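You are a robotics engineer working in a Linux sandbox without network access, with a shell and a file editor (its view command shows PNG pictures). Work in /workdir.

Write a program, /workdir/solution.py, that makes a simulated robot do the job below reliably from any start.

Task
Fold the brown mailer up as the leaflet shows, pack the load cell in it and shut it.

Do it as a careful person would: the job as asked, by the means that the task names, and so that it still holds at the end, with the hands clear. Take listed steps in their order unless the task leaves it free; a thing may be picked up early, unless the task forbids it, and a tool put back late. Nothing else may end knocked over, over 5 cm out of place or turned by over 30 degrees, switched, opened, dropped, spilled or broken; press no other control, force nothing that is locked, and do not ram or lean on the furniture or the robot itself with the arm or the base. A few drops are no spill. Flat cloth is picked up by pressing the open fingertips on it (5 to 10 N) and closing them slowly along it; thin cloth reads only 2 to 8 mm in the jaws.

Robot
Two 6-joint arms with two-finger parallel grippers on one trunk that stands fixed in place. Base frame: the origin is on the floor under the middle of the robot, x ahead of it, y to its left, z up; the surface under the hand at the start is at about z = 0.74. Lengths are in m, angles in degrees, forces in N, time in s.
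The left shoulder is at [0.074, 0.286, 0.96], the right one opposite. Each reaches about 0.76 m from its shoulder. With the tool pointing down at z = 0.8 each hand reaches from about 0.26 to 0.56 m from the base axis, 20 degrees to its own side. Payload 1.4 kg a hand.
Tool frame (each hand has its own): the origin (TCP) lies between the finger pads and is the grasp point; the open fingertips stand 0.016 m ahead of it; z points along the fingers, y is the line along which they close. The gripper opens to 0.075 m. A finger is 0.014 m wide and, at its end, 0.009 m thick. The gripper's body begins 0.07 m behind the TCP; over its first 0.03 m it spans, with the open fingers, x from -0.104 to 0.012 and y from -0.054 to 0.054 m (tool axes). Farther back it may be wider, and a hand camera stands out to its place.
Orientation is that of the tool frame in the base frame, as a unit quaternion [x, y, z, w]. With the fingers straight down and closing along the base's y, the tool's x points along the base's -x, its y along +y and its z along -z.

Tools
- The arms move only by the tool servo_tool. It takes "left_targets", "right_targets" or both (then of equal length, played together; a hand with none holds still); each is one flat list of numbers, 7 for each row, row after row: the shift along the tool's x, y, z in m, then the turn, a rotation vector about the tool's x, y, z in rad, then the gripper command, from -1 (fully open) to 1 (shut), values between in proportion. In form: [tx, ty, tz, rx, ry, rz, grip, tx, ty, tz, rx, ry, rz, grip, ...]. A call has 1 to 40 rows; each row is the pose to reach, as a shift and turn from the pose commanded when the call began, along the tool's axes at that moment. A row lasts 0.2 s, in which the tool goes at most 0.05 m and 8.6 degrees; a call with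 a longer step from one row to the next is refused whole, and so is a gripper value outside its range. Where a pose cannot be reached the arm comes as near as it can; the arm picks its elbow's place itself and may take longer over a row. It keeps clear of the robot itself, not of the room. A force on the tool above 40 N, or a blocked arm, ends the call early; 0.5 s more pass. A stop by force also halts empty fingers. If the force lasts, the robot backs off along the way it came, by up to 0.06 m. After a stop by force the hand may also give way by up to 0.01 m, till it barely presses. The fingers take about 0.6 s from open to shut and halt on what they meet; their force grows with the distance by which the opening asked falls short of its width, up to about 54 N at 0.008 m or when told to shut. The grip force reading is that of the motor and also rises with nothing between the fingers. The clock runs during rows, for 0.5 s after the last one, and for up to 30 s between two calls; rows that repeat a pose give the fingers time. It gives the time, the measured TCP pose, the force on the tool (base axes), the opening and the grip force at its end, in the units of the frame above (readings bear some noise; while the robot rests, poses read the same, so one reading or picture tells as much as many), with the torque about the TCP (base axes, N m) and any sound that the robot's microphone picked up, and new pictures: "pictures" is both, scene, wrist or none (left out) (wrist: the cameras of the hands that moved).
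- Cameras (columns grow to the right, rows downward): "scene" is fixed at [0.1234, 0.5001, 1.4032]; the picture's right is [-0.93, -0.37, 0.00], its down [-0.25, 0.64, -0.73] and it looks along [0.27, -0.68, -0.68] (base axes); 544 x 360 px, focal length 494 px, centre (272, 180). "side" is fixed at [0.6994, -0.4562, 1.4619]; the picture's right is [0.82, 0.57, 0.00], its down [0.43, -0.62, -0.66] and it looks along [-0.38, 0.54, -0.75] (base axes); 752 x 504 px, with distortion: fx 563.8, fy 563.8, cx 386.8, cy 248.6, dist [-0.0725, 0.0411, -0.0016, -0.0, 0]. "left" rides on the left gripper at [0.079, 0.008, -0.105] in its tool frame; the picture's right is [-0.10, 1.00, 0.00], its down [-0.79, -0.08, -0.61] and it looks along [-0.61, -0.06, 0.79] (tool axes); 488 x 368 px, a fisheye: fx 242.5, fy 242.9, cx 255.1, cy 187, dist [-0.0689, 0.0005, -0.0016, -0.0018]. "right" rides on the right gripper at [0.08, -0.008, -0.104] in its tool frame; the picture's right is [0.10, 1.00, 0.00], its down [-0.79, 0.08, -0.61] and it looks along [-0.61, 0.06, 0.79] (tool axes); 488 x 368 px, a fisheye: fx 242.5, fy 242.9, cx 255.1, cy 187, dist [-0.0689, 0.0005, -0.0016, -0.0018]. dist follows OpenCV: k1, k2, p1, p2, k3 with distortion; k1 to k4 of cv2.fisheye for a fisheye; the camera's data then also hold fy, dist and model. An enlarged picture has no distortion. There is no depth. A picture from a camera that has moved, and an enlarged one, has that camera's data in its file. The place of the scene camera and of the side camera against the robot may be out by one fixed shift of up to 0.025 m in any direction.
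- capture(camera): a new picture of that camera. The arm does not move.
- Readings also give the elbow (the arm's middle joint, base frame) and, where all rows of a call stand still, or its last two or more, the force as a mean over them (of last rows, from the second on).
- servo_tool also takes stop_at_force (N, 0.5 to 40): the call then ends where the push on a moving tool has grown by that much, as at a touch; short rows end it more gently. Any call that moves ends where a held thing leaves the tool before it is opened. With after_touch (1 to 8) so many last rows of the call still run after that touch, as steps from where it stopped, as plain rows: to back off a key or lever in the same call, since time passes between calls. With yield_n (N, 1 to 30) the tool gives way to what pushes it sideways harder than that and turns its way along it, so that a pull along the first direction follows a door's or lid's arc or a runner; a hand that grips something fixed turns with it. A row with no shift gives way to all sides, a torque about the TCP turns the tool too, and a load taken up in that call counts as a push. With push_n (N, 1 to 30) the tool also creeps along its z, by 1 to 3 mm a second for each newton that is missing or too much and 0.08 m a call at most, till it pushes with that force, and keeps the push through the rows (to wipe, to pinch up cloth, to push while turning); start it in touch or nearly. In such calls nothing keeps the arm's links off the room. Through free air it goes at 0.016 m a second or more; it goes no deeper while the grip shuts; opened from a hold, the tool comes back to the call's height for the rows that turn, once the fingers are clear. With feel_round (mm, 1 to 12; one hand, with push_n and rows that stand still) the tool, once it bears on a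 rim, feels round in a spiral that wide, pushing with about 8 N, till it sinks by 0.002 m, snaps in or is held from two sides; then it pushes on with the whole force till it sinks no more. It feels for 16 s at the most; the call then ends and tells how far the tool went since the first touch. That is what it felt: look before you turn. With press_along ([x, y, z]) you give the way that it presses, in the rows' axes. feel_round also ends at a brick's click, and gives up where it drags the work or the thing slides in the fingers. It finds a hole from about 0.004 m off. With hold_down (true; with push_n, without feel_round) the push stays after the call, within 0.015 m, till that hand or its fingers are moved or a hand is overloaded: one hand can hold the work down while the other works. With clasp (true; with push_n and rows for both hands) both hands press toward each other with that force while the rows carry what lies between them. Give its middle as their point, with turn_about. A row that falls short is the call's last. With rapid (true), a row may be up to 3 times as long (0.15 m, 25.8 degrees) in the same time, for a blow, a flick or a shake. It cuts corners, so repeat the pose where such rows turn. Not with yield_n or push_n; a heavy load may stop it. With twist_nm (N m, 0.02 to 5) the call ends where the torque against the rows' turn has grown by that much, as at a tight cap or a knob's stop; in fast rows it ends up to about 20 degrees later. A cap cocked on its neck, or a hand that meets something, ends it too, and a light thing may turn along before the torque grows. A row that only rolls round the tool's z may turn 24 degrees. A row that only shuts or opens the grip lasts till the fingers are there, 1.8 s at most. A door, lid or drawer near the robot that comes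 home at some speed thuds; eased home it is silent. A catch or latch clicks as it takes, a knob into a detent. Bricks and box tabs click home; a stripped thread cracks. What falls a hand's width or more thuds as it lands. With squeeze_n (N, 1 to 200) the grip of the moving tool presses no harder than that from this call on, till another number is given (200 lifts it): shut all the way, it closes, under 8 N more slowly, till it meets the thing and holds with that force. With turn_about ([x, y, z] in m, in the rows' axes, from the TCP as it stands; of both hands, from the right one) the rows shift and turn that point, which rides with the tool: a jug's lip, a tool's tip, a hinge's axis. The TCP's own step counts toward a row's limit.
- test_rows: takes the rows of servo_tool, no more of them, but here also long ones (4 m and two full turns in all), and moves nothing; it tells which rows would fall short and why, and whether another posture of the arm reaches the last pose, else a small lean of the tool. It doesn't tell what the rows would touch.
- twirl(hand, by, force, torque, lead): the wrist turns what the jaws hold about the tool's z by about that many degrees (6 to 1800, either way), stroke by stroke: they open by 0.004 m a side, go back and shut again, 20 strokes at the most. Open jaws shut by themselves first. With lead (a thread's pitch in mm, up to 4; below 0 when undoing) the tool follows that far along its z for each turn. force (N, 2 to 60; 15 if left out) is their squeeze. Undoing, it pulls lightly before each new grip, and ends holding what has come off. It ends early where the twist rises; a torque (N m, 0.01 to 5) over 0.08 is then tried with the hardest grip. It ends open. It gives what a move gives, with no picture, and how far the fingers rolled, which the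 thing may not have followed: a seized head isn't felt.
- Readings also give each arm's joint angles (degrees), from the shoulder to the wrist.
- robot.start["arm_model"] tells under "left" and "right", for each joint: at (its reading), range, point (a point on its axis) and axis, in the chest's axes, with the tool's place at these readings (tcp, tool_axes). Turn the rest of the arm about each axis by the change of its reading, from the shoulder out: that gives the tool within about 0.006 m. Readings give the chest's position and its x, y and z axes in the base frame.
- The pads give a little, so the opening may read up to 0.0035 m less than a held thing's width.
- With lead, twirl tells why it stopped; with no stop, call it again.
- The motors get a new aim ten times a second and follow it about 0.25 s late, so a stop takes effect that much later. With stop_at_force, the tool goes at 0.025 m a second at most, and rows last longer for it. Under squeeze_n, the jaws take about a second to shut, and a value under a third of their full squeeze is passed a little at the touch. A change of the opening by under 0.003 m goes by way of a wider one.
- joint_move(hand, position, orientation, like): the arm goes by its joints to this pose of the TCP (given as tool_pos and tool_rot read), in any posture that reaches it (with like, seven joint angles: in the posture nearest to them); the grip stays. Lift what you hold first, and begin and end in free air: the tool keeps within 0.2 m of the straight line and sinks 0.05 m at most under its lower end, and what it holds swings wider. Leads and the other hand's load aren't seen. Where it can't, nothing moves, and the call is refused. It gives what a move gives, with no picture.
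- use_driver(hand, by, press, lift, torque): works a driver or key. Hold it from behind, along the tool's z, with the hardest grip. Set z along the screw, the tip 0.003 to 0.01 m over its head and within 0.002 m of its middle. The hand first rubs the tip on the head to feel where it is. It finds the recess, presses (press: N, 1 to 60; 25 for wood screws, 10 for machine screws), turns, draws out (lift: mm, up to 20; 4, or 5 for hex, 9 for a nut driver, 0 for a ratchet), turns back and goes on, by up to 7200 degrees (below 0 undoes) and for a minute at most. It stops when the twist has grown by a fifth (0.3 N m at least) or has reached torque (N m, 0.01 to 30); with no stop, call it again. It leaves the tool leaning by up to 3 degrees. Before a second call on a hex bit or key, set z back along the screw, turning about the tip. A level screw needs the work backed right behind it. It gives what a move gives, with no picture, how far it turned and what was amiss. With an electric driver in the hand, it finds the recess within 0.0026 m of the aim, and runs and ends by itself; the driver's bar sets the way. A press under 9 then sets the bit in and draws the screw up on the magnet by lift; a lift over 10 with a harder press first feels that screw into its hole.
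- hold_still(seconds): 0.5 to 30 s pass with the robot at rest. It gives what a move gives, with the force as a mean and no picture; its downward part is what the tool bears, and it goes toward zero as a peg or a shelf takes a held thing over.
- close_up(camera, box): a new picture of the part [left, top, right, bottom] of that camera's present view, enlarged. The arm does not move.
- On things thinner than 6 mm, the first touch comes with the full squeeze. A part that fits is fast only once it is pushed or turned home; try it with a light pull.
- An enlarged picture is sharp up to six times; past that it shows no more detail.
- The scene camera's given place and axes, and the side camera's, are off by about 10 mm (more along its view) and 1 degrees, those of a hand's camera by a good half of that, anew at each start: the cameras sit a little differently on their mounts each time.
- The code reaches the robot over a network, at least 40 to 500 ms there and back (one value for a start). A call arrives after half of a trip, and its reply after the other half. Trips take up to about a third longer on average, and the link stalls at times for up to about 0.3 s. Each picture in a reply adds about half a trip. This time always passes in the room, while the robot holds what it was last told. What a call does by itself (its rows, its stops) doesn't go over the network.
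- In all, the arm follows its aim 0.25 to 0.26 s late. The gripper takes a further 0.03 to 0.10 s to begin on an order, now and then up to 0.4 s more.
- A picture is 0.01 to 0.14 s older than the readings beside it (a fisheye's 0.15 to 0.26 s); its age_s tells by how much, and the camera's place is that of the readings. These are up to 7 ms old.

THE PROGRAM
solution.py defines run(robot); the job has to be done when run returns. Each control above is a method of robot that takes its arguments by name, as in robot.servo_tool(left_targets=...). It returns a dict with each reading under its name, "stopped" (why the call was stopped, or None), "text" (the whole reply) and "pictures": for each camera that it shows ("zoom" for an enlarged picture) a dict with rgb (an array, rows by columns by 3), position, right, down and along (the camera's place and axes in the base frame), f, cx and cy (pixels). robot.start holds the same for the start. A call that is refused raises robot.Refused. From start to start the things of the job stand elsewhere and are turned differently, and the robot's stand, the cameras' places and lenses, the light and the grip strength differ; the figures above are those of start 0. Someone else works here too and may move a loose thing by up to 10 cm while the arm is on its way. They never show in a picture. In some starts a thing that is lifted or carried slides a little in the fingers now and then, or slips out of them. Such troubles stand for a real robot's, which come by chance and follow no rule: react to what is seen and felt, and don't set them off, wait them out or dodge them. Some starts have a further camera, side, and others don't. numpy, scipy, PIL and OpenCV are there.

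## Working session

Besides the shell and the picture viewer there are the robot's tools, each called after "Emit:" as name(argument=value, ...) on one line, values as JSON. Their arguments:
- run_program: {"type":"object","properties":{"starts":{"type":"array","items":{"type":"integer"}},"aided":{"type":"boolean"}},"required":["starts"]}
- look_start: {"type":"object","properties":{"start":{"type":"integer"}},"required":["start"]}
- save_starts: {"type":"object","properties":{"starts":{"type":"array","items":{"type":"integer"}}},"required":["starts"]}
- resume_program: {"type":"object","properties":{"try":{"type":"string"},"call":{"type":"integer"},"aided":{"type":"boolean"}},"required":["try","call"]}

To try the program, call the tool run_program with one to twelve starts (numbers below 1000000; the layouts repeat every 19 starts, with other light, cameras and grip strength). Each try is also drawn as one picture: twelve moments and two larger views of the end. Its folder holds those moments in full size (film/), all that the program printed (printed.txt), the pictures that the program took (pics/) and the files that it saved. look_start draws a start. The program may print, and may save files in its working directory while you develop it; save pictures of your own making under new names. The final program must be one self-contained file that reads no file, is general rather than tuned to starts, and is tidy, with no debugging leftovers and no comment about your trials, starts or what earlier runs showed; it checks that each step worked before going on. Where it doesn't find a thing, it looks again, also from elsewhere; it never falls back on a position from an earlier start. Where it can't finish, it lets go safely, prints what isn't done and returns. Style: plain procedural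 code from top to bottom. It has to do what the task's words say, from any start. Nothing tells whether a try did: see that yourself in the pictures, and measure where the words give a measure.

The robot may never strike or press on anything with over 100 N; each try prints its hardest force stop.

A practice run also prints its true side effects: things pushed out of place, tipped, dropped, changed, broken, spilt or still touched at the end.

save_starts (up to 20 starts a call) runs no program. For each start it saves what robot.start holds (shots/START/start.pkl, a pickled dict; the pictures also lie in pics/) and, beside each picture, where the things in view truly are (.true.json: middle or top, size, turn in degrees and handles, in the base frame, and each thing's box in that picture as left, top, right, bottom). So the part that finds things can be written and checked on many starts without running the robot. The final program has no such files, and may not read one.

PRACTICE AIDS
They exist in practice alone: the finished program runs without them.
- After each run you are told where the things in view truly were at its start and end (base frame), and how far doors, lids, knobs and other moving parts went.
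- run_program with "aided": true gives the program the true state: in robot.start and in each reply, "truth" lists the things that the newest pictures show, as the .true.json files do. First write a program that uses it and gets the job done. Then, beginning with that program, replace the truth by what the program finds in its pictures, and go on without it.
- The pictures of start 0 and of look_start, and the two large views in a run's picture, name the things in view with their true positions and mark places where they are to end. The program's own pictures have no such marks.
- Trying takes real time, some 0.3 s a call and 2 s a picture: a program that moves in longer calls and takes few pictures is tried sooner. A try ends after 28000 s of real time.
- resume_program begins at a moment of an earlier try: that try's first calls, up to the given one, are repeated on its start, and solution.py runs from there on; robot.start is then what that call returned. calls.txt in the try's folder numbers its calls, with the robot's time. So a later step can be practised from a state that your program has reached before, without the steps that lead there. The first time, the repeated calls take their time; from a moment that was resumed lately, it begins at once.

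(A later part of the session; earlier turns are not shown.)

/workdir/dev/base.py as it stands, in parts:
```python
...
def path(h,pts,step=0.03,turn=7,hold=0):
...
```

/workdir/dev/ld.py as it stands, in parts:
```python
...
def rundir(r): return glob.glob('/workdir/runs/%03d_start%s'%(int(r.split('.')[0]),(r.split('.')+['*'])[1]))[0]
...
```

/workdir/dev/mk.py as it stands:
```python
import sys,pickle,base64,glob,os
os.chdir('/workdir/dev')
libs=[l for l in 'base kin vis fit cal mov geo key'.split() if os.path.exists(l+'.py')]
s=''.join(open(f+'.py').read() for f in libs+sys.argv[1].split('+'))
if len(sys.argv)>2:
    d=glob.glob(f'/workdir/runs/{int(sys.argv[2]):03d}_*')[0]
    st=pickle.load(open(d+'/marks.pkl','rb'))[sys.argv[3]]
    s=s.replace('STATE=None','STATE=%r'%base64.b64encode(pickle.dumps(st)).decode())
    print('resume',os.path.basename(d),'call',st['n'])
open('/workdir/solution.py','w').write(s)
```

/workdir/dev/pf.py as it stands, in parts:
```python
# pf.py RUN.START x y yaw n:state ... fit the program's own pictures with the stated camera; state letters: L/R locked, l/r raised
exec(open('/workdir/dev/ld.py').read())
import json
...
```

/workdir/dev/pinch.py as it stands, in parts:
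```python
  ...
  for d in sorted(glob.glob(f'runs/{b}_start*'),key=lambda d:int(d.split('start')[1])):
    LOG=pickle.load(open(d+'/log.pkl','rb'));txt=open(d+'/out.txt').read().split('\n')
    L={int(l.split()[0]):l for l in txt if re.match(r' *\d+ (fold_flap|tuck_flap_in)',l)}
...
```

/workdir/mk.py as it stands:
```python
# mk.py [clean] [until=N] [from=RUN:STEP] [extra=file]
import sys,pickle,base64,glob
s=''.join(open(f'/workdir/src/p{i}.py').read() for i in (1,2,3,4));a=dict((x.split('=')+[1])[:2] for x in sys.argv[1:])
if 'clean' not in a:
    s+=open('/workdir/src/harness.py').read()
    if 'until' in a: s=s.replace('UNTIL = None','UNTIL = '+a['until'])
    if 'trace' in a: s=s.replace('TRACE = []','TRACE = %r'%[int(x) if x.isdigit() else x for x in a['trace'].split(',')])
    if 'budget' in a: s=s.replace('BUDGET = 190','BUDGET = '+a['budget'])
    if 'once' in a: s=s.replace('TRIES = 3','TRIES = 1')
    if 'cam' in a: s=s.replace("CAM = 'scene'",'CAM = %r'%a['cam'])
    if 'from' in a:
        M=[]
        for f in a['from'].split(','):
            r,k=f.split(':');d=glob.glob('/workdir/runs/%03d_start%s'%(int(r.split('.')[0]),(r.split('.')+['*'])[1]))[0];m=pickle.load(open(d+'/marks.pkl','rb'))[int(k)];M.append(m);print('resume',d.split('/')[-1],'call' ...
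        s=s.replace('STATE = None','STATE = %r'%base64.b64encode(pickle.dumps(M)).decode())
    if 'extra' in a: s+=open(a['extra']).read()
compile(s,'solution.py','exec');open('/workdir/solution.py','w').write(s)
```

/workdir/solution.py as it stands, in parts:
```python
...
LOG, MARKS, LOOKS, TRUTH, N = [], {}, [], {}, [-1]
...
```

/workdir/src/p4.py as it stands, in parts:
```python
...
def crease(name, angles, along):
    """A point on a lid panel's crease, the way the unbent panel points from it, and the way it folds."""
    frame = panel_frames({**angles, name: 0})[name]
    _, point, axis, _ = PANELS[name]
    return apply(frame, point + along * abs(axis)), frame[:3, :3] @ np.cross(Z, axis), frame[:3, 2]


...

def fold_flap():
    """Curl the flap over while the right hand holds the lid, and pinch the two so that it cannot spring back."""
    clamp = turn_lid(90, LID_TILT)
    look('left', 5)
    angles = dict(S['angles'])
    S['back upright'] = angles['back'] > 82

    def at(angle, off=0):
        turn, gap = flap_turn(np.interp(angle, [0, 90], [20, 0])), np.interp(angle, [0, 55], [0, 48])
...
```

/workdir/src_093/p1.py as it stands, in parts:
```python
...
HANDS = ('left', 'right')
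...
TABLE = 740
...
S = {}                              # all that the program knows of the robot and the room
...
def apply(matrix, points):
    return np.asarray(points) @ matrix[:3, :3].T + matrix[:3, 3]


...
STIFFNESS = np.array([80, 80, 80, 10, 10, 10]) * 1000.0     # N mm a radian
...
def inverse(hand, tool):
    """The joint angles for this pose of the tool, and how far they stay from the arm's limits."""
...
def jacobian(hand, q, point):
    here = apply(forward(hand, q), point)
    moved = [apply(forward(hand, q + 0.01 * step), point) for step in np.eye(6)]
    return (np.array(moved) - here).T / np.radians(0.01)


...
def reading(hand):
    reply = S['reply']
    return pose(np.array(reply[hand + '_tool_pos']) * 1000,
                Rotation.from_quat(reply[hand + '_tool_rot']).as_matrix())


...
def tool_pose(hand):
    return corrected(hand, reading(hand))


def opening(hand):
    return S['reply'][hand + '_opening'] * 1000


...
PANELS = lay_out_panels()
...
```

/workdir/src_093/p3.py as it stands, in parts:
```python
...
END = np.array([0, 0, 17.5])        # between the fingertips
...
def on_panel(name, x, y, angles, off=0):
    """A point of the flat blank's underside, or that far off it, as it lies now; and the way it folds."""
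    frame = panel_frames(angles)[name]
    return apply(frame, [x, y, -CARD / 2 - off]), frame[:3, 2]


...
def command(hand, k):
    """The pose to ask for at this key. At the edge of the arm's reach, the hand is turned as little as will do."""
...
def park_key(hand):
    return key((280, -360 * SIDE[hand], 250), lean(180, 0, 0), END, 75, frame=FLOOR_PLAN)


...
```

```bash
cd /workdir; cat dev/ld.py; grep -n "LOG.append" -B3 -A3 mk.py dev/*.py | head -40; python3 - <<'EOF'
from PIL import Image
ims=[Image.open(f'/workdir/runs/{r}') for r in ('093_start93/look393.jpg','093_start93/look462.jpg','093_start95/look420.jpg','093_start104/look433.jpg')]
w,h=ims[0].size;print(w,h)
s=Image.new('RGB',(w*2,h*2))
for i,m in enumerate(ims): s.paste(m,((i%2)*w,(i//2)*h))
s.save('/tmp/s.jpg')
EOF
```

```text
import sys,glob,pickle,copy
for f in 'p1 p2 p3 p4'.split(): exec(compile(open(f'/workdir/src/{f}.py').read(),f,'exec'))
np.set_printoptions(suppress=True,linewidth=200,precision=0)
def rundir(r): return glob.glob('/workdir/runs/%03d_start%s'%(int(r.split('.')[0]),(r.split('.')+['*'])[1]))[0]
def fake(dx=0,dy=0):
    S.clear();S.update(angles=dict.fromkeys(PANELS,0),unsure={},holds={},offsets={h:np.zeros(6) for h in HANDS},area=dict(near=160+dx,far=620+dx,left=222+dy,tape=-250+dy));S['mailer']=on_table(415,max(S['area']['tape']+260,40),-89)
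def card_points(angles,skip=()):
    P=[];F=panel_frames(angles)
    for i,(n,(_,_,_,o)) in enumerate(PANELS.items()):
        if n in skip: continue
        g=np.mgrid[-200:200:6,-100:230:6].reshape(2,-1).T
        ins=STENCILS[i][(g[:,1]+150)*2,(g[:,0]+200)*2]>0
        pts=np.r_[np.c_[g[ins],np.zeros(ins.sum())],FINE_RIM[0][FINE_RIM[2]==i]]
        P.append(apply(F[n],pts))
    return np.vstack(P)
def clear(k,P,first=2):
    T=inv(S['mailer'])@key_pose(k);m,h=hand_boxes(k['gap'])
    return box_distance(apply(inv(T),P),m[first:],h[first:])-1.4
def load_view(run,n):
    d=rundir(run);LOG=pickle.load(open(d+'/log.pkl','rb'));LK=pickle.load(open(d+'/looks.pkl','rb'))
    l=[x for x in LK if x[0]<=n][-1];S.clear();S.update({'maybe':(),'unheard':{},**copy.deepcopy(l[3])})
    r=[e for e in LOG if e[0]==n][0][2];S['reply']=[e[2] for e in LOG if e[0]<=n and 'left_tool_pos' in e[2]][-1];pic=dict(r['pictures'][l[1]]);pic['rgb']=cv2.imdecode(np.frombuffer(pic['rgb'],np.uint8),1)
    return make_view(l[1],pic),pic['rgb'],l
def draw(view, rgb, frame, angles):
    im = (255 * (rgb[..., ::-1] / 255.) ** .75).astype(np.uint8).copy()
    F = placed_panels(inv(camera_pose(view)) @ frame, angles); P = place_points(F, FINE_RIM[0], FINE_RIM[2])
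    for u in project(view['lens'], P[first_hit(F, P, [0]) > .97]) * 16: cv2.circle(im, tuple(np.int32(u).tolist()), 10, (0, 0, 255), -1, cv2.LINE_AA, 4)
    return im
def log_view(LOG,n,hand=None):
    e=[e for e in LOG if e[0]==n][0];hand=hand or list(e[2]['pictures'])[0]
    S['reply']=[x[2] for x in LOG if x[0]<=n and 'left_tool_pos' in x[2]][-1];pic=dict(e[2]['pictures'][hand]);pic['rgb']=cv2.imdecode(np.frombuffer(pic['rgb'],np.uint8),1)
    return make_view(hand,pic),pic['rgb']
def bgr(rgb): return (255*(rgb[...,::-1]/255.)**.75).astype(np.uint8)
def g3(a): return np.dstack([np.uint8(np.clip(a,0,1)*255)]*3)
dev/base.py-42-    S['n']+=1
dev/base.py-43-    if 'left_tool_pos' in r: S['last']={k:v for k,v in r.items() if k!='pictures'}
dev/base.py-44-    for t in r.get('truth',[]) or []: S['truth'][t['name']]=t
dev/base.py:45:    LOG.append((S['n'],r,{h:S['cmd'][h].copy() for h in HANDS},copy.deepcopy(S.get('belief'))))
dev/base.py-46-    return r
dev/base.py-47-def between(A,B,u):
dev/base.py-48-    w=Rot.from_matrix(A[:3,:3].T@B[:3,:3]).as_rotvec()
488 368
```

View /tmp/s.jpg

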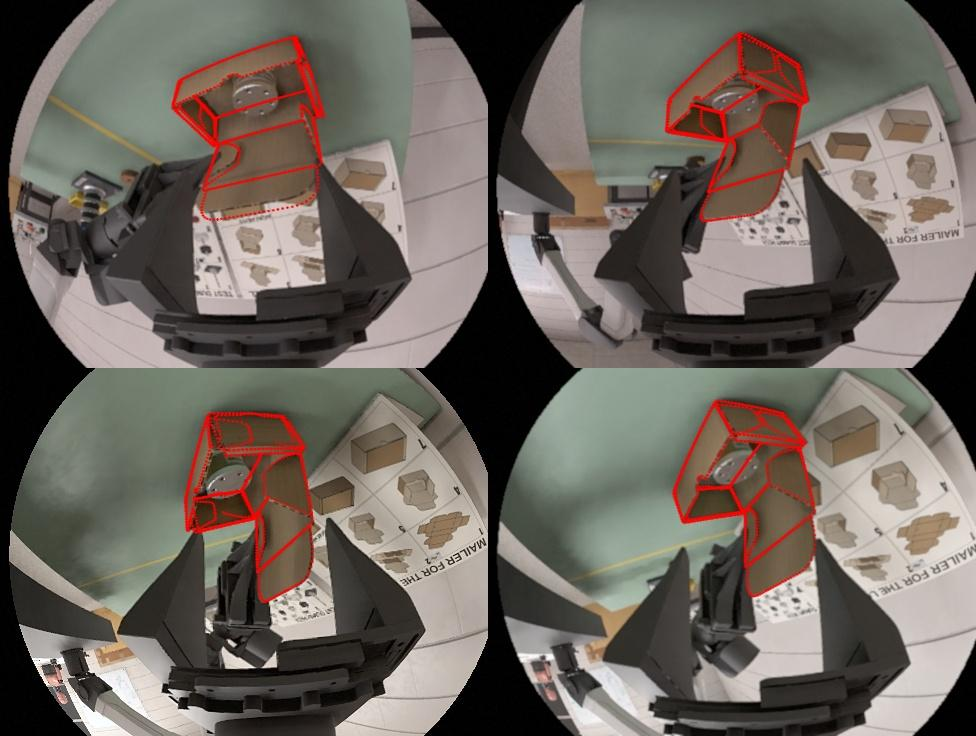

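```bash
cd /workdir; cat > /tmp/flap.py <<'EOF'
import sys,glob,pickle,os
exec(open('/workdir/dev/ld.py').read())
for d in sorted(glob.glob('/workdir/runs/0*_start*')):
    if not int(os.path.basename(d)[:3]) in map(int,sys.argv[1:]): continue
    try: LOG=pickle.load(open(d+'/log.pkl','rb'));LK=pickle.load(open(d+'/looks.pkl','rb'))
    except Exception as ex: continue
    out=[];n=0
    for i,e in enumerate(LOG[:-1]):
        if not e[1] or e[1][-1]!='fold_flap' or 'left_tool_pos' not in e[2]: continue
        S.update(e[4]);S['reply']=e[2];h='left'
        g=opening(h)
        if not 25<g<34: continue
        T=inv(S['mailer'])@tool_pose(h);tips=apply(T,[[0,-g/2,17.5],[0,g/2,17.5]]);tips=tips[tips[:,1].argsort()]
        A=[x for x in LK if x[0]>e[0]]
        A=[x for x in LK if x[0]<=e[0]][-1]
        if n==0:
            ln=[l for l in open(d+'/out.txt') if l.strip().startswith('%d look'%A[0])]
            out.append(ln[-1].strip().replace('/-99','').replace('look l','') if ln else '')
        n+=1
        if n<=6: out.append('%d(%d,%d|%d,%d)'%(e[0],*tips[0][1:],*tips[1][1:]))
    print(os.path.basename(d)[:3],os.path.basename(d)[9:],*out)
EOF
python3 /tmp/flap.py 89 90 92 93; python3 - <<'EOF'
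exec(open('/workdir/dev/ld.py').read())
for back in (86,90,92):
  for lid in (20,24,28):
    print(back,lid,on_panel('lid',6,152,{'back':back,'lid':lid})[0], crease('flap',{'back':back,'lid':lid},6)[0])
print(PANELS['flap'],PANELS['lid'])
EOF
```

```text
089 30
089 32  560(-13,112|17,112) 562(-20,112|10,111)
089 33  526(-10,112|20,113) 528(-19,106|11,105)
089 34  446(-16,110|15,109) 448(-21,109|10,108) 570(25,113|55,116) 572(22,112|52,115) 657(-9,96|22,98) 659(-15,94|15,94)
089 35  415(-13,108|17,108) 417(-20,106|10,105)
089 36  412(-13,107|18,107) 414(-17,105|13,105)
089 37  498(-16,109|15,109) 500(-19,109|11,108)
089 38
089 39  466(-12,106|18,106) 468(-16,105|13,104)
089 41  437(-14,108|16,108) 439(-19,105|11,105)
089 44  460(-14,114|16,113) 462(-20,109|9,108)
089 47  434(-15,106|16,106) 436(-16,106|14,106)
090 49  455(-16,108|14,107) 456(-19,107|10,106) 512(-10,113|20,112) 513(-11,112|18,112) 514(-8,118|17,118) 618(-6,109|23,109)
090 51  490(-13,108|16,108) 491(-19,106|10,105)
090 53  443(-14,109|15,109) 444(-18,108|11,107)
092 26
092 49
092 61  521(-13,104|16,104) 522(-15,104|13,104)
092 64
092 66  533(-16,107|13,107) 534(-20,107|10,107) 535(-14,106|11,106)
092 68
092 69
092 70  462(-13,106|16,107) 463(-16,106|13,106)
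092 72  508(-11,109|19,109) 509(-15,107|14,107)
092 73
092 74  449(-16,107|14,107) 450(-17,106|12,106)
092 75
093 102  415(-16,107|13,107) 416(-20,106|9,105)
093 104  448(-6,112|24,113) 449(-13,116|16,116) 455(-3,117|26,118) 456(-10,118|19,119) 462(-1,117|29,118) 463(-9,118|21,119)
093 87  382(2,114|32,117) 383(-13,110|16,111) 389(4,115|34,118) 390(-13,109|16,109) 391(-11,109|14,110) 573(6,102|37,103)
093 88  407(-12,108|17,109) 408(-18,107|11,106)
093 89  428(-12,106|16,106) 429(-16,106|13,106)
093 90  533(-13,110|16,110) 534(-18,108|11,108) 535(-15,108|10,107)
093 91  428(-15,108|15,108) 429(-18,106|12,105)
093 92  391(-14,110|16,110) 392(-20,108|10,107)
093 93  408(32,120|61,125) 409(11,116|41,119) 418(40,119|70,126) 419(9,115|39,118) 428(50,121|79,128) 429(10,112|40,114)
093 94  466(-17,108|12,108) 467(-20,107|10,107)
093 95  434(-7,113|22,114) 435(-14,117|14,117) 441(-6,117|24,118) 442(-17,114|13,114) 448(-2,118|27,119) 449(-16,113|13,113)
093 99  408(-14,107|15,107) 409(-18,103|10,103)
86 20 [  6.  33. 107.] [  6.  24. 132.]
86 24 [  6.  29. 106.] [  6.  19. 130.]
86 28 [  6.  25. 105.] [  6.  13. 128.]
90 20 [  6.  25. 106.] [  6.  15. 130.]
90 24 [  6.  21. 105.] [  6.  10. 128.]
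90 28 [  6.  18. 103.] [  6.   4. 125.]
92 20 [  6.  22. 106.] [  6.  11. 129.]
92 24 [  6.  18. 104.] [  6.   5. 126.]
92 28 [  6.  14. 102.] [  6.   0. 124.]
('lid', array([  0., 178.,   0.]), array([1, 0, 0]), array([[ 57., 178.],
       [ 57., 199.],
       [ 56., 207.],
       [ 51., 214.],
       [ 44., 218.],
       [ 36., 220.],
       [-36., 220.],
       [-44., 218.],
       [-51., 214.],
       [-56., 207.],
       [-57., 199.],
       [-57., 178.]])) ('back', array([ 0., 93.,  0.]), array([1, 0, 0]), array([[ 62.,  93.],
       [ 62., 178.],
       [-62., 178.],
       [-62.,  93.]]))
```

```bash
cd /workdir; cat > /tmp/both.py <<'EOF'
import sys,glob,pickle
exec(open('/workdir/dev/ld.py').read())
for spec in sys.argv[1:]:
    r,a,b=spec.split(':');LOG=pickle.load(open(rundir(r)+'/log.pkl','rb'));print('##',r)
    for i,e in enumerate(LOG[:-1]):
        if not int(a)<=e[0]<=int(b) or 'left_tool_pos' not in e[2] or e[1][-1] in('snapshot','park','set_aim','stand_back'): continue
        S.update(e[4]);S['reply']=e[2];aim=LOG[i+1][3];o=[]
        for h in HANDS:
            q=inverse(h,reading(h))[0];tau=STIFFNESS*np.radians(inverse(h,aim[h])[0]-q);J=jacobian(h,q,END);W=np.diag(1/np.sqrt(STIFFNESS))
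            F=S['mailer'][:3,:3].T@np.linalg.lstsq(W@J.T,W@tau,rcond=None)[0]
            T=inv(S['mailer'])@tool_pose(h);g=opening(h);tips=apply(T,[[0,-g/2-4,17.5],[0,g/2+4,17.5]]);tips=tips[tips[:,1].argsort()]
            o.append('%s(%d,%d,%d) g%.0f F(%.1f,%.1f,%.1f)'%(h[0],*tips[0],g,*F))
        print(e[0],e[1][-1][:4],*o,'STOP' if e[2]['stopped'] else '')
EOF
python3 /tmp/both.py 93.93:391:409 93.95:418:435 93.104:431:449 93.89:412:429 93.92:378:392
```

```text
## 93.93
391 turn l(0,-67,173) g75 F(0.4,0.4,-4.2) r(54,16,80) g4 F(0.5,-0.3,-5.8) 
394 fold l(4,22,246) g0 F(1.7,2.5,-4.9) r(46,16,80) g4 F(0.5,-0.2,-5.8) 
395 fold l(5,21,183) g0 F(1.8,2.7,-5.9) r(46,16,80) g4 F(0.5,-0.2,-5.8) 
396 pres l(7,-9,164) g6 F(1.5,0.9,-4.2) r(47,18,80) g4 F(0.6,0.7,-5.6) 
397 pres l(8,-12,165) g19 F(1.9,1.2,-5.8) r(47,18,80) g4 F(0.7,0.5,-5.6) 
398 pres l(9,-13,160) g33 F(1.8,1.0,-6.5) r(47,17,80) g4 F(0.3,0.4,-5.8) 
399 pres l(8,-15,158) g33 F(1.8,0.1,-7.4) r(47,17,79) g4 F(0.1,1.3,-5.8) 
400 pres l(8,-19,156) g32 F(1.7,-0.4,-8.3) r(48,17,79) g4 F(0.0,1.9,-5.8) 
401 pres l(9,-17,151) g48 F(1.9,1.2,-9.9) r(47,16,79) g4 F(0.4,0.7,-5.7) 
402 pres l(8,-18,150) g48 F(1.9,1.0,-10.5) r(47,16,79) g4 F(0.4,0.9,-5.7) 
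403 pres l(8,-19,149) g48 F(1.9,0.9,-11.4) r(47,16,79) g3 F(0.1,1.2,-5.8) 
404 pres l(8,-21,148) g48 F(1.8,0.9,-11.8) r(47,16,79) g3 F(-0.0,1.4,-5.9) 
405 pres l(8,-7,138) g48 F(1.4,1.2,-10.7) r(46,13,79) g4 F(0.2,-0.2,-5.9) 
406 pres l(7,4,123) g48 F(0.7,0.8,-6.8) r(44,11,79) g4 F(0.9,-1.9,-5.8) 
407 pres l(5,18,117) g48 F(1.0,1.3,-5.8) r(44,10,79) g4 F(1.0,-3.3,-5.8) 
408 fold l(5,28,119) g30 F(1.0,1.2,-5.7) r(44,10,79) g4 F(1.0,-3.3,-5.8) 
409 fold l(6,7,116) g30 F(1.4,-1.6,-5.9) r(47,15,79) g4 F(-0.1,0.1,-6.0) 
## 93.95
418 turn l(-49,-72,147) g75 F(0.2,0.5,-2.7) r(55,13,77) g4 F(-0.2,-0.3,-5.0) 
421 fold l(7,14,246) g0 F(1.8,2.4,-4.1) r(45,18,76) g4 F(-0.0,-0.3,-4.9) 
422 fold l(9,15,186) g0 F(2.1,2.6,-5.3) r(45,18,76) g4 F(-0.0,-0.3,-4.9) 
423 pres l(11,-9,168) g7 F(1.3,0.4,-4.3) r(46,19,77) g4 F(-0.5,1.0,-5.1) 
424 pres l(11,-13,166) g19 F(1.7,0.7,-5.3) r(46,19,76) g4 F(-0.4,0.8,-5.0) 
425 pres l(11,-17,163) g19 F(1.5,-0.3,-6.5) r(46,19,76) g4 F(-0.6,1.9,-5.0) 
426 pres l(11,-21,160) g19 F(1.4,-1.1,-7.1) r(46,19,76) g4 F(-0.7,2.8,-5.0) 
427 pres l(11,-28,156) g33 F(1.8,0.8,-9.0) r(46,18,76) g4 F(-0.8,2.0,-5.2) 
428 pres l(11,-32,150) g33 F(1.1,0.1,-8.3) r(46,18,76) g4 F(-0.9,2.4,-5.2) 
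429 pres l(9,-39,138) g47 F(1.2,2.1,-8.3) r(46,17,76) g4 F(-0.7,1.0,-5.1) 
430 pres l(9,-37,127) g48 F(0.9,2.8,-7.4) r(45,16,76) g4 F(-0.2,-0.4,-5.1) 
431 pres l(10,-30,122) g48 F(1.1,3.9,-7.7) r(44,15,75) g4 F(0.4,-1.9,-4.8) 
432 pres l(9,-29,121) g48 F(1.1,4.2,-8.2) r(44,15,75) g4 F(0.3,-2.2,-4.9) 
433 pres l(10,-23,112) g48 F(0.8,5.0,-6.5) r(43,14,75) g4 F(0.7,-3.4,-4.7) 
434 fold l(12,-11,113) g30 F(0.5,4.7,-6.4) r(43,15,76) g4 F(0.8,-3.5,-4.7) 
435 fold l(13,-18,117) g30 F(0.9,1.2,-6.8) r(45,18,76) g4 F(-0.5,-0.0,-5.1) 
## 93.104
431 turn l(-19,-63,181) g75 F(0.1,0.4,-3.5) r(54,17,82) g3 F(0.3,-0.7,-5.6) 
434 fold l(8,11,248) g0 F(1.5,2.5,-4.7) r(50,16,83) g3 F(0.4,-0.5,-5.7) 
435 fold l(9,13,187) g0 F(1.7,2.3,-5.5) r(50,16,83) g3 F(0.2,-0.5,-5.7) 
436 pres l(10,-10,167) g6 F(1.1,0.1,-4.4) r(51,17,83) g3 F(0.0,0.6,-5.7) 
437 pres l(10,-15,164) g6 F(1.1,-1.0,-5.5) r(51,18,82) g3 F(0.0,1.8,-5.7) 
438 pres l(10,-18,163) g19 F(1.5,-0.6,-6.9) r(51,17,82) g3 F(0.1,1.4,-5.6) 
439 pres l(10,-21,161) g19 F(1.4,-1.4,-7.7) r(51,17,82) g3 F(-0.0,2.2,-5.7) 
440 pres l(10,-27,156) g33 F(1.8,0.5,-9.7) r(51,16,82) g3 F(0.0,1.4,-5.6) 
441 pres l(9,-33,150) g33 F(1.2,-0.2,-8.8) r(51,16,82) g3 F(0.1,1.7,-5.6) 
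442 pres l(8,-40,137) g48 F(1.0,1.8,-8.4) r(51,15,82) g3 F(0.1,0.3,-5.7) 
443 pres l(9,-38,127) g48 F(0.7,2.6,-7.8) r(49,14,82) g3 F(1.0,-1.2,-5.4) 
444 pres l(10,-27,123) g48 F(0.9,3.4,-8.2) r(49,13,82) g3 F(1.3,-2.5,-5.3) 
445 pres l(10,-26,122) g48 F(0.9,3.8,-8.8) r(49,13,82) g3 F(1.3,-2.8,-5.3) 
446 pres l(10,-25,120) g48 F(0.7,4.0,-9.0) r(49,13,82) g3 F(1.3,-3.1,-5.3) 
447 pres l(10,-15,112) g48 F(0.5,4.7,-7.1) r(49,12,82) g3 F(1.3,-4.4,-5.3) 
448 fold l(10,-10,112) g31 F(0.6,5.1,-7.2) r(49,14,82) g3 F(1.4,-4.6,-5.2) 
449 fold l(11,-17,116) g30 F(0.8,0.5,-6.6) r(51,17,82) g3 F(0.4,-0.8,-5.5) 
## 93.89
414 turn l(-7,-69,164) g75 F(0.1,-0.2,1.0) r(53,16,80) g4 F(1.3,-0.9,-5.3) 
417 fold l(7,9,231) g0 F(0.5,0.4,-0.6) r(46,19,80) g4 F(1.4,-0.8,-5.3) 
418 fold l(8,5,168) g0 F(0.5,0.7,-1.4) r(46,19,80) g4 F(1.4,-0.8,-5.3) 
419 pres l(8,-11,156) g8 F(0.3,-1.9,-0.7) r(46,20,80) g4 F(1.3,0.3,-5.2) 
420 pres l(8,-14,155) g19 F(0.8,-1.2,-2.5) r(46,18,79) g4 F(1.5,0.3,-5.2) 
421 pres l(8,-17,153) g19 F(0.8,-2.3,-3.5) r(46,19,80) g4 F(0.8,1.5,-5.5) 
422 pres l(8,-22,150) g33 F(1.4,-0.3,-6.3) r(46,18,79) g4 F(0.8,0.9,-5.5) 
423 pres l(8,-26,145) g33 F(1.0,-1.1,-6.0) r(47,18,79) g4 F(0.7,1.5,-5.5) 
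424 pres l(7,-33,130) g48 F(0.6,0.3,-4.2) r(46,16,78) g4 F(0.8,0.4,-5.5) 
425 pres l(7,-32,121) g48 F(0.8,1.2,-4.2) r(45,15,78) g4 F(1.0,-0.8,-5.5) 
426 pres l(6,-29,112) g48 F(0.9,2.4,-3.8) r(44,13,79) g4 F(1.5,-1.8,-5.4) 
427 pres l(7,-23,107) g48 F(1.0,3.3,-3.7) r(44,13,79) g4 F(1.5,-2.6,-5.4) 
428 fold l(6,-16,106) g30 F(1.1,3.5,-3.5) r(44,14,79) g4 F(1.7,-2.8,-5.3) 
429 fold l(7,-20,106) g30 F(1.0,0.3,-4.1) r(46,18,79) g4 F(0.9,-0.4,-5.5) 
## 93.92
380 fold l(6,15,232) g0 F(0.3,0.1,-0.3) r(45,16,79) g4 F(0.4,-0.2,-5.3) 
381 fold l(7,11,170) g0 F(0.6,0.6,-1.4) r(45,16,79) g4 F(0.5,-0.2,-5.3) 
382 pres l(6,-9,156) g6 F(0.3,-1.8,-0.3) r(45,17,79) g4 F(0.2,1.1,-5.4) 
383 pres l(7,-12,155) g19 F(0.9,-1.4,-1.8) r(46,16,78) g4 F(0.2,0.9,-5.3) 
384 pres l(7,-14,153) g33 F(1.6,-0.3,-4.2) r(46,15,78) g4 F(0.3,0.6,-5.3) 
385 pres l(7,-17,151) g33 F(1.4,-0.9,-5.4) r(46,15,77) g4 F(0.1,1.4,-5.3) 
386 pres l(7,-20,149) g33 F(1.3,-1.5,-6.2) r(46,15,77) g4 F(-0.0,2.0,-5.3) 
387 pres l(7,-29,135) g48 F(0.9,0.5,-5.4) r(45,14,77) g4 F(0.0,1.1,-5.4) 
388 pres l(6,-30,126) g48 F(1.1,1.5,-5.4) r(45,13,77) g4 F(0.3,-0.1,-5.4) 
389 pres l(5,-28,117) g48 F(1.3,2.6,-5.2) r(44,12,77) g4 F(0.3,-1.2,-5.5) 
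390 pres l(5,-23,111) g48 F(1.4,3.5,-4.8) r(44,12,78) g4 F(0.5,-2.1,-5.5) 
391 fold l(5,-18,110) g30 F(1.3,3.8,-4.5) r(43,12,78) g4 F(1.0,-2.3,-5.3) 
392 fold l(8,-24,108) g30 F(0.9,1.1,-4.8) r(45,15,78) g4 F(0.3,-0.0,-5.3) 
```

```bash
cd /workdir; sed -n 76,216p src/p3.py; sed -n 259,300p src/p3.py
```

```text
    q = q - S['offsets'][hand]
    return q, min(margin + 3, inverse(hand, forward(hand, q))[1], (q - LIMITS[:, 0]).min(), (LIMITS[:, 1] - q).min())


def command(hand, k):
    """The pose to ask for at this key. At the edge of the arm's reach, the hand is turned as little as will do."""
    for _ in range(12):
        q, margin = joints_for(hand, k)
        if margin > 2:
            return forward(hand, q)
        k = max((vary(k, turn=turn @ k['turn']) for turn in NUDGES), key=lambda trial: joints_for(hand, trial)[1])
    raise Trouble(f'the {hand} hand cannot reach')


def leeway(hand, k):
    """The least room that the arm has at this key: to its limits, the deck, the table and what stands there."""
    tool, area = key_pose(k), S['area']
    q, margin = joints_for(hand, k)
    if margin < -4:
        return 3 * margin
    corners = hand_corners(tool, k['gap'])
    every, body = corners.reshape(-1, 3), corners[10:].reshape(-1, 3)
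    _, y, height = (body - TABLE * Z).T
    beyond_tape = np.maximum(height - 190, (height - (area['tape'] - 50 - y)) / 1.4)
    leaflet = area['far'] + 0.3 * (every[:, 2] - TABLE) - every[:, 0]
    deck = [min(box_distance(hand_corners(there, k['gap']).reshape(-1, 3), *DECK),
                box_distance(apply(inv(there), DECK_EDGES), *hand_boxes(k['gap'])))
            for there in (tool, forward(hand, q))]
    return min(3 * margin, *deck, height.min() + 5, beyond_tape.min() + 10, leaflet.min())


def between_arms(hand, tool, gap):
    """The distance from this arm, with its tool at this pose, to the other arm."""
    other = OTHER[hand]
    there = tool_pose(other)
    arms = [(tool, gap, arm_points(hand, tool)), (there, opening(other), arm_points(other, there))]
    distances = [norm(arms[0][2][:, None] - arms[1][2], axis=2).min() - 2 * ARM_RADIUS]
    for (mine, my_gap, _), (theirs, their_gap, balls) in (arms, arms[::-1]):
        corners = hand_corners(theirs, their_gap).reshape(-1, 3)
        distances += [box_distance(apply(inv(mine), corners), *hand_boxes(my_gap)),
                      box_distance(apply(inv(mine), balls), *hand_boxes(my_gap)) - ARM_RADIUS]
    return min(distances)


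def room_by_card(k):
    places, _, owners = COARSE_RIM
    card = place_points(placed_panels(inv(key_pose(k)) @ S['mailer'], S['angles']), places, owners)
    return box_distance(card, *hand_boxes(k['gap']))


def room_beside(hand, k):
    """The distance from this key's arm to the other arm, and from its hand to the mailer."""
    return min(room_by_card(k), between_arms(hand, key_pose(k), k['gap']))


def room_for(hand, keys):
    return min(leeway(hand, k) for k in keys)


# ---------------------------------------------------------------- motion

def note(reply):
    S['reply'] = reply
    S['clicked'] |= 'click' in str(reply.get('heard'))
    return reply


def set_aim(hand, aim):
    """Go to this pose by the joints, which also settles what the commanded pose is after a stop."""
    try:
        note(S['robot'].joint_move(hand=hand, position=(aim[:3, 3] / 1000).tolist(),
                                   orientation=Rotation.from_matrix(aim[:3, :3]).as_quat().tolist()))
        S['aim'][hand] = aim
        S['adrift'].discard(hand)
    except S['robot'].Refused:
        S['aim'][hand] = reading(hand)
        S['adrift'].add(hand)


def play(paths, **options):
    """Run a list of (pose, gap) rows for each hand named."""
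    length = max(map(len, paths.values()))
    paths = {hand: rows + rows[-1:] * (length - len(rows)) for hand, rows in paths.items()}
    count, targets = min(length, 40), {}
    for hand, rows in paths.items():
        steps = [(inv(S['aim'][hand]) @ aim, gap) for aim, gap in rows[:count]]
        targets[hand + '_targets'] = [float(x) for step, gap in steps for x in (
            *step[:3, 3] / 1000, *np.radians(spin_of(step[:3, :3])), np.clip(1 - gap / 37.5, -1, 1))]
    try:
        reply = note(S['robot'].servo_tool(pictures='none', **targets, **options))
    except S['robot'].Refused as refusal:
        raise Trouble(f'a move was refused: {refusal}')
    stop = reply['stopped']
    if stop and 'left the tool' not in stop:        # card that gives way in the jaws is told as a lost hold
        for hand in HANDS:
            S['gap'][hand] = opening(hand)
            set_aim(hand, reading(hand))
        raise Trouble(stop)
    done = int(stop.split('row ')[1].split()[0]) if stop else count
    for hand, rows in paths.items():
        S['aim'][hand], S['gap'][hand] = rows[done - 1]
    for hand in HANDS:
        if stop or any(name.startswith(hand) and 'out of reach' in name for name in reply):
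            set_aim(hand, S['aim'][hand])
    done -= bool(stop)
    if done < length:
        return play({hand: rows[done:] for hand, rows in paths.items()}, **options)
    return reply


def straight_rows(hand, keys, step=30, turn=7, hold=0):
    rows, start, gap = [], S['aim'][hand], S['gap'][hand]
    for k in keys:
        goal = command(hand, k)
        shift, swing = goal[:3, 3] - start[:3, 3], spin_of(start[:3, :3].T @ goal[:3, :3])
        count = max(1, int(np.ceil(max(norm(shift) / step, norm(swing) / turn))))
        rows += [(pose(start[:3, 3] + u * shift, start[:3, :3] @ spin(u * swing)), gap + u * (k['gap'] - gap))
                 for u in np.arange(1, count + 1) / count]
        start, gap = goal, k['gap']
    return rows + rows[-1:] * hold


def move(hand, *keys, step=30, turn=7, hold=0, **options):
    return play({hand: straight_rows(hand, keys, step, turn, hold)}, **options)


def move_both(keys, step=30, turn=7, hold=0, **options):
    return play({hand: straight_rows(hand, [k], step, turn, hold) for hand, k in keys.items()}, **options)


def settle(hand, k, way, **options):
    """Go to this key, and make up for what the joints' friction leaves the hand short of it along one way."""
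    asked = k
    for _ in range(3):
        move(hand, asked, hold=2, **options)
        error = (apply(inv(k['frame']) @ tool_pose(hand), k['point']) - k['place']) @ way
        if abs(error) < 2:
            break
        asked = vary(asked, -np.clip(error, -5, 5) * way)


    detour = DETOURS[0]
    if S['mailer'] is not None and room(detour) < 12:
        detour = max(DETOURS, key=lambda detour: room(detour) - norm(detour) / 30)
    rows, last = [], start
    for u in np.linspace(0, 1, 201):
        here = along(u, detour)
        change = inv(last) @ here
        if u == 1 or norm(change[:3, 3]) > 36 or np.trace(change[:3, :3]) < 1 + 2 * cos(6.5):
            rows.append((here, k['gap']))
            last = here
    play({hand: rows + rows[-1:] * hold}, **options)
    if hand in S['adrift']:
        set_aim(hand, goal)


def wait(seconds):
    note(S['robot'].hold_still(seconds=seconds))


def park_key(hand):
    return key((280, -360 * SIDE[hand], 250), lean(180, 0, 0), END, 75, frame=FLOOR_PLAN)


def park(hand):
    travel(hand, park_key(hand), 0, squeeze_n=200)


def pinch_shut(hand, k, what, squeeze=45):
    """Close the fingers at this key and make sure that one sheet of card is between them."""
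    move(hand, eased(k, gap=0), hold=1, squeeze_n=squeeze)
    if not 0.7 < opening(hand) < 4.5:
        raise Trouble(f'the {hand} hand missed the {what}')


def stand_back():
    """Open the fingers a little, draw them out along their own length and take both hands away."""
    S['holds'].clear()
    for hand in HANDS:
        try:
            k = key_at(tool_pose(hand), min(opening(hand) + 20, 75))
            if k['frame'][2, 3] < TABLE + 190:
                move(hand, k, hold=2, squeeze_n=200)
```

```bash
cd /workdir; cat > /tmp/bias.py <<'EOF'
import sys,glob,pickle
exec(open('/workdir/dev/ld.py').read())
for r in sys.argv[1:]:
    LOG=pickle.load(open(rundir(r)+'/log.pkl','rb'));o=[]
    for i,e in enumerate(LOG[:-1]):
        if 'left_tool_pos' not in e[2] or not e[1] or e[0]>470 or e[0]<190: continue
        if 'left' in (e[2].get('pictures') or {}) or e[1][-1] in('park','set_aim','stand_back') or e[2]['stopped']:
            S.update(e[4]);S['reply']=e[2];aim=LOG[i+1][3]
            d=reading('left')[:3,3]-aim['left'][:3,3]
            o.append('%d%s%s(%d,%d,%d)'%(e[0],e[1][-1][:2],'!' if e[2]['stopped'] else '',*np.round(d)))
    print('##',r,*o)
EOF
python3 /tmp/bias.py 93.93 93.95 93.89 93.87
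```

```text
## 93.93 223tu!(-3,0,-3) 224se(-2,0,-2) 225se(-2,0,-2) 251se!(6,-2,3) 252se(6,0,2) 253se(6,1,1) 268pa(-1,1,-1) 284tu!(14,-3,9) 285se!(14,-3,8) 286se(14,-3,8) 317pa(3,4,0) 338pa(2,4,-1) 430st(8,0,10) 431st(5,2,9) 432st(2,3,10) 433pa(3,3,0) 434st(3,3,0) 435st(3,3,0) 436st(3,3,0) 437pa(3,3,0) 438pa(3,4,0)
## 93.95 252tu!(-4,0,0) 253se(-3,0,0) 254se(-2,0,0) 272se!(11,-5,7) 273se(9,-7,5) 274se(9,-6,6) 284pa(-1,0,0) 300tu!(12,-7,10) 301se(12,-7,10) 302se!(12,-7,10) 331pa(5,2,-6) 334pa(5,2,-7) 341st(7,-5,7) 342st(9,-5,6) 343st(4,-2,5) 344pa(3,1,-9) 345pa(3,1,-9) 346pa(3,1,-9) 367pa(3,2,-8) 450st(2,-2,10) 451st(2,-1,9) 452st(0,0,11) 453pa(6,0,-6) 454st(6,-1,-6) 455st(6,-1,-7) 456st(6,-1,-7) 457pa(6,0,-7) 458pa(6,0,-7)
## 93.89 230tu!(-2,0,-2) 231se(-1,-1,-1) 232se(-1,0,-1) 258pa(0,1,0) 317pa(0,-1,-3) 341pa(1,-1,-1) 362pa(1,0,-1) 435pa(3,-1,9) 436tu!(13,-5,15) 437se(12,-5,13) 438se(12,-5,13) 454st(0,0,0) 455st(0,-1,-4) 456st(-2,0,-1) 457pa(2,0,0)
## 93.87 233le!(-1,-2,0) 234se(-1,0,0) 235se(-1,0,0) 261pa(0,-1,0) 277tu!(12,-7,9) 278se!(13,-7,9) 279se(13,-7,9) 294pa(4,2,-8) 315pa(4,2,-8) 397pa(11,-6,16) 406dr!(59,-32,53) 407se(53,-30,48) 408se(53,-30,48) 419st(0,0,0) 420st(0,-1,-5) 421st(-2,0,-1) 422pa(0,1,-1) 423pa(0,1,-1) 426pa(0,2,2) 450st(0,0,0) 451st(-1,0,-1) 452st(0,0,-4) 453pa(2,-1,-1) 454st(2,-1,-1) 455st(2,-1,-1) 456st(2,-1,-1) 457pa(2,-1,-1) 458pa(2,-1,-1)
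```

```bash
cd /workdir; cat > /tmp/stops.py <<'EOF'
import sys,glob,pickle,os
exec(open('/workdir/dev/ld.py').read())
for d in sorted(glob.glob('/workdir/runs/093_start*')):
    LOG=pickle.load(open(d+'/log.pkl','rb'));print('##',os.path.basename(d))
    for i,e in enumerate(LOG[:-1]):
        if e[2].get('stopped') and e[1] and e[0]<470:
            S.update(e[4]);S['reply']=e[2];aim=LOG[i+1][3]
            print('  ',e[0],'/'.join(x[:10] for x in e[1][-3:]),'|',e[2]['stopped'][:70 if e[1][-1]=='set_aim' else 45],*[np.round(reading(h)[:3,3]-aim[h][:3,3]) for h in HANDS])
    P=[]
    for i,e in enumerate(LOG[:-1]):
        if e[1] and e[1][-1]=='park' and e[0]<470 and e[0]>150:
            S.update(e[4]);S['reply']=e[2];aim=LOG[i+1][3]
            for h in HANDS:
                if norm(aim[h][:3,3]-command(h,park_key(h))[:3,3])<15 if 'area' in S else aim[h][2,3]>TABLE+200:
                    P.append('%d%s%d'%(e[0],h[0],norm(reading(h)[:3,3]-aim[h][:3,3])))
    print('   park',*P[-14:])
EOF
python3 /tmp/stops.py 2>&1 | cut -c1-220
```

```text
## 093_start102
   48 set_cell_a/carry_cell | stopped in row 3 (right hand): the held thing [-0. -1. -5.] [-20.  -6. -16.]
   253 close_side/close_side/tuck_side | stopped in row 5 (left hand): the held thing  [-2. -0. -1.] [11. 13. 19.]
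   298 close_side/close_side/tuck_side | stopped in row 4 (right hand): the held thing [13. -5.  7.] [-1. -2.  0.]
   park 163l2 166l2 166r4 179l2 179r3 282r4 329l2 350l1 350r2 422r4 441l3 441r4
## 093_start104
   240 close_side/close_side/tuck_side | stopped in row 4 (left hand): the held thing  [-4. -1. -1.] [10.  9. 12.]
   284 close_side/close_side/tuck_side | stopped in row 4 (right hand): the held thing [13. -8. 11.] [-4. -2. -1.]
   285 close_side/tuck_side/set_aim | stopped (right hand): the held thing left the tool; the commanded pose [14. -8. 11.] [-4. -3. -1.]
   park 342r2 343l13 343r2 346l13 346r2 356l10 356r1 357l10 357r1 358l10 358r1 379l10 379r2 467l11
## 093_start87
   233 close_side/seat_with_/let_go | stopped in row 6 (left hand): the held thing  [-1. -2.  0.] [ 4. -0.  2.]
   277 close_side/close_side/tuck_side | stopped in row 4 (right hand): the held thing [12. -7.  9.] [-1.  2.  1.]
   278 close_side/tuck_side/set_aim | stopped (right hand): the held thing left the tool; the commanded pose [13. -7.  9.] [-1. -0.  0.]
   406 shut_lid/draw_front | stopped in row 7 (left hand): the held thing  [ 59. -32.  53.] [ 1.  2. -0.]
   park 294l9 315l9 315r2 397r2 422l1 422r1 423l1 423r1 426r0 453l2 457l2 457r1 458l2 458r0
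## 093_start88
   229 close_side/close_side/tuck_side | stopped in row 4 (left hand): the held thing  [-5. -0. -2.] [10.  9. 16.]
   273 close_side/close_side/tuck_side | stopped in row 4 (right hand): the held thing [14. -5. 10.] [-5. -2. -2.]
   413 shut_lid/leave_wing | stopped in row 3 (left hand): the held thing  [ 2. -2. 13.] [  4.  16. -55.]
   park 155l2 155r1 257r2 304l2 307l2 307r1 320l2 320r1 341l1 341r2 417r1 449l2 449r1
## 093_start89
   230 close_side/close_side/tuck_side | stopped in row 5 (left hand): the held thing  [-2.  0. -2.] [10. 11. 20.]
   436 shut_lid/tuck_flap_ | stopped in row 17 (left hand): the held thing [13. -5. 15.] [ 2.  1. -1.]
   park 156l3 156r1 258r2 317r3 341l1 362l1 362r1 435r1 457l2 457r0
## 093_start90
   321 close_side/close_side/tuck_side | stopped in row 5 (left hand): the held thing  [-4. -1. -4.] [10. 11. 22.]
   370 close_side/close_side/tuck_side | stopped in row 4 (right hand): the held thing [ 9. -4.  6.] [-2. -1.  1.]
   park 168r1 176r1 195r1 208l3 208r1 231l3 234l3 234r0 247l2 247r0 352r2 398l1 419l0 419r1
## 093_start91
   80 raise_fron/wedge_edge | stopped in row 2 (left hand): the force on th [22. -7. 44.] [ 2. -0.  1.]
   127 raise_fron/lever_wall | stopped in row 15 (left hand): the force on t [38.  9. 37.] [ 0.  0. -1.]
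   264 close_side/close_side/tuck_side | stopped in row 5 (left hand): the held thing  [-4. -0. -4.] [12. 11. 21.]
   308 close_side/close_side/tuck_side | stopped in row 4 (right hand): the held thing [ 9. -2.  7.] [-5.  1.  1.]
   park 151l1 151r0 174l0 177l0 177r4 190l1 190r2 292r4 341l2 362l2 362r4 435r2 454l2 454r1
## 093_start92
   229 close_side/close_side/tuck_side | stopped in row 4 (left hand): the held thing  [-2. -1. -0.] [ 9. 10. 19.]
   237 look/look/snapshot | stopped in row 3 (left hand): the held thing  [-1. -1.  0.] [-40.   8.  27.]
   park 155l0 155r1 260r1 305l1 326l1 326r2 398r1 417l1 417r1
## 093_start93
   223 close_side/close_side/tuck_side | stopped in row 5 (left hand): the held thing  [-3.  0. -3.] [10. 12. 23.]
   251 close_side/seat_with_/seat_tab | stopped in row 8 (left hand): the held thing  [ 6. -2.  3.] [14. 10. 41.]
   284 close_side/close_side/tuck_side | stopped in row 4 (right hand): the held thing [14. -3.  9.] [-3.  2.  1.]
   285 close_side/tuck_side/set_aim | stopped (right hand): the held thing left the tool; the commanded pose [14. -3.  8.] [-1.  1.  1.]
   park 268r3 317l5 338l4 338r1 433l4 437l4 437r4 438l4 438r4
## 093_start94
   253 close_side/close_side/tuck_side | stopped in row 5 (left hand): the held thing  [-4.  0. -1.] [ 9. 12. 22.]
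   park 153l2 166l1 166r5 179l2 179r3 282r3 341r3 366l1 369l1 369r1 381l2 381r1 402l2 402r3
## 093_start95
   252 close_side/close_side/tuck_side | stopped in row 4 (left hand): the held thing  [-4.  0. -0.] [ 9.  6. 14.]
   272 close_side/seat_with_/seat_tab | stopped in row 5 (left hand): the held thing  [11. -5.  7.] [10.  5. 22.]
   300 close_side/close_side/tuck_side | stopped in row 4 (right hand): the held thing [12. -7. 10.] [-5. -1. -2.]
   302 close_side/tuck_side/set_aim | stopped (right hand): the held thing left the tool; the commanded pose [12. -7. 10.] [-4. -2. -2.]
   park 334r7 344l9 344r7 345l9 345r7 346l9 346r7 367l8 367r8 453l9 457l8 457r7 458l8 458r7
## 093_start99
   73 raise_fron/lever_wall | stopped in row 12 (left hand): the force on t [  4. -24.  50.] [ 1.  1. -1.]
   247 close_side/close_side/tuck_side | stopped in row 4 (left hand): the held thing  [-4. -2. -2.] [12. 11. 17.]
   291 close_side/close_side/tuck_side | stopped in row 4 (right hand): the held thing [10. -5.  8.] [-4. -1. -2.]
   park 160l1 160r1 173l1 173r1 275r2 322l1 343l1 343r2 415r2 434l1 434r2
```

```bash
cd /workdir; python3 - <<'EOF'
import sys,glob,pickle,os
for d in sorted(glob.glob('/workdir/runs/08[89]_start*')+glob.glob('/workdir/runs/09[023]_start*')):
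    try: LOG=pickle.load(open(d+'/log.pkl','rb'))
    except Exception: continue
    for e in LOG:
        if e[1] and e[1][-1]=='set_aim' and e[2].get('stopped'): print(os.path.basename(d),e[0],e[1][-2],e[2]['stopped'][:200])
EOF
grep -n "set_aim\|adrift" src/*.py; sed -n 300,312p src/p3.py; grep -n "def hold_front" -A48 src/p4.py
```

```text
088_start20 232 seat_with_lid_drawn stopped (left hand): the held thing left the tool; the commanded pose is now the measured one
088_start26 301 tuck_side stopped (right hand): the held thing left the tool; the commanded pose is now the measured one
089_start32 404 seat_tab stopped (left hand): the held thing left the tool; the commanded pose is now the measured one
092_start26 274 tuck_side stopped (left hand): the held thing left the tool; the commanded pose is now the measured one
092_start64 288 tuck_side stopped (left hand): the held thing left the tool; the commanded pose is now the measured one
092_start73 362 seat_tab stopped (left hand): the held thing left the tool; the commanded pose is now the measured one
092_start73 501 tuck_side stopped (left hand): the held thing left the tool; the commanded pose is now the measured one
093_start104 285 tuck_side stopped (right hand): the held thing left the tool; the commanded pose is now the measured one
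093_start104 621 fold_flap stopped (left hand): the held thing left the tool; the commanded pose is now the measured one
093_start87 278 tuck_side stopped (right hand): the held thing left the tool; the commanded pose is now the measured one
093_start90 539 leave_wing stopped (left hand): the held thing left the tool; the commanded pose is now the measured one
093_start90 540 leave_wing stopped (left hand): the held thing left the tool; the commanded pose is now the measured one
093_start93 285 tuck_side stopped (right hand): the held thing left the tool; the commanded pose is now the measured one
093_start95 302 tuck_side stopped (right hand): the held thing left the tool; the commanded pose is now the measured one
src/harness.py:102:        st, N[0], first, T = min(pickle.loads(base64.b64decode(STATE)), key=lambda m: abs(m[0]['reply']['clock'] - robot.start['clock'])); S.update({'clicked': False, 'maybe': (), 'adrift': set(), **st}); S['robot'] = spy; TRUTH.update(T)
src/p3.py:143:def set_aim(hand, aim):
src/p3.py:149:        S['adrift'].discard(hand)
src/p3.py:152:        S['adrift'].add(hand)
src/p3.py:172:            set_aim(hand, reading(hand))
src/p3.py:179:            set_aim(hand, S['aim'][hand])
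src/p3.py:270:    if hand in S['adrift']:
src/p3.py:271:        set_aim(hand, goal)
src/p3.py:306:            set_aim(hand, key_pose(park_key(hand)))
src/p3.py:395:        set_aim(hand, S['aim'][hand])
src/p4.py:980:    S.update(robot=robot, reply=robot.start, clicked=False, unheard={}, holds={}, adrift=set())
                move(hand, k, hold=2, squeeze_n=200)
                out = backed(k, 60)
                move(hand, out, step=15)
                move(hand, vary(out, k['frame'][2, :3] * 60))
            park(hand)
        except Trouble:
            set_aim(hand, key_pose(park_key(hand)))


# ---------------------------------------------------------------- looking

LOCKED, SPRUNG = (90, 80, 100), (50, 52, 65)        # a side wall's outer, top and inner crease
SIDE_STATES = (LOCKED, SPRUNG, (50, 17, 72), (52, 50, 2), (45, 3, 2), (0, 0, 0))
340:def hold_front(hand, y=-80):
341-    """Have this hand, leaning to its own side, hold the front wall upright; the other one lets go of it."""
342-    if hand not in S['holds']:
343-        if not S['holds']:
344-            park(OTHER[hand])
345-        look(hand)
346-        grasp = side_grasp(hand, y)
347-        grip_wall(hand, grasp, min(max(S['angles']['front'] + 6, 65), 90))
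348-        S['holds'][hand] = None
349-        let_go(OTHER[hand])
350-        if side_is_locked(hand) and S['angles']['front'] < 80:
351-            move(hand, wall_key(grasp, 75, force=7), wall_key(grasp, 102, force=8), step=8, turn=4, hold=3)
352-        if not lies_at(S['bench'], 28):
353-            k = wall_key(grasp, 90, force=1)
354-            move(hand, k, vary(k, frame=S['bench']), step=8, turn=4, hold=2)
355-            short = apply(inv(S['bench']) @ tool_pose(hand), END) - k['place']
356-            S['mailer'] = S['bench'] @ pose(short * [1, 1, 0])
357-        S['holds'][hand] = wall_key(grasp, 90, force=3)
358-        move(hand, S['holds'][hand], step=8, turn=4, hold=2)
359-        expect(4, front=90)
360-
361-
362-# ---------------------------------------------------------------- the back wall
363-
364-def behind_lid(radius, angle):
365-    return key((0, 44 + radius * cos(angle), radius * sin(angle)), lean(180, 90, 62), (0, -7.5, END[2]))
366-
367-
368-def get_under_lid():
369-    """Tip the blank up by its front wall, and put the left fingers under the lid's end."""
370-    under, grasp, rest = lean(180, 90, 50), (-22, -66, 0, 1), S['angles']['front']
371-    travel('left', key((0, 262, 90), under))
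372-    move('left', key((0, 262, 12), under))
373-    grip_wall('right', grasp, rest + 8)
374-    move('right', wall_key(grasp, rest), vary(wall_key(grasp, 30), 18 * Z),
375-         vary(wall_key(grasp, min(rest - 22, 30)), 36 * Z), turn=4, hold=2)
376-    move('left', key((0, 192, 14), under), step=20, hold=1)
377-    k = wall_key(grasp, rest - 8)
378-    move('right', vary(k, 10 * Z), k, step=8, turn=4, hold=1)
379-    k = vary(k, gap=30)
380-    move('right', k, hold=1, squeeze_n=200)
381-    move('right', backed(k, 40), backed(k, 55, 25), hold=1)
382-
383-
384-def crease_back_wall():
385-    """While the right hand pins the base, swing the lid over and press the wall well beyond upright."""
386-    turn, start = lean(180, -90, 40), S['angles']['back']
387-    press = key((0, -22, CARD), turn, tip(turn, -Z), 0, -20 * Z)
388-    if start < 15:
```

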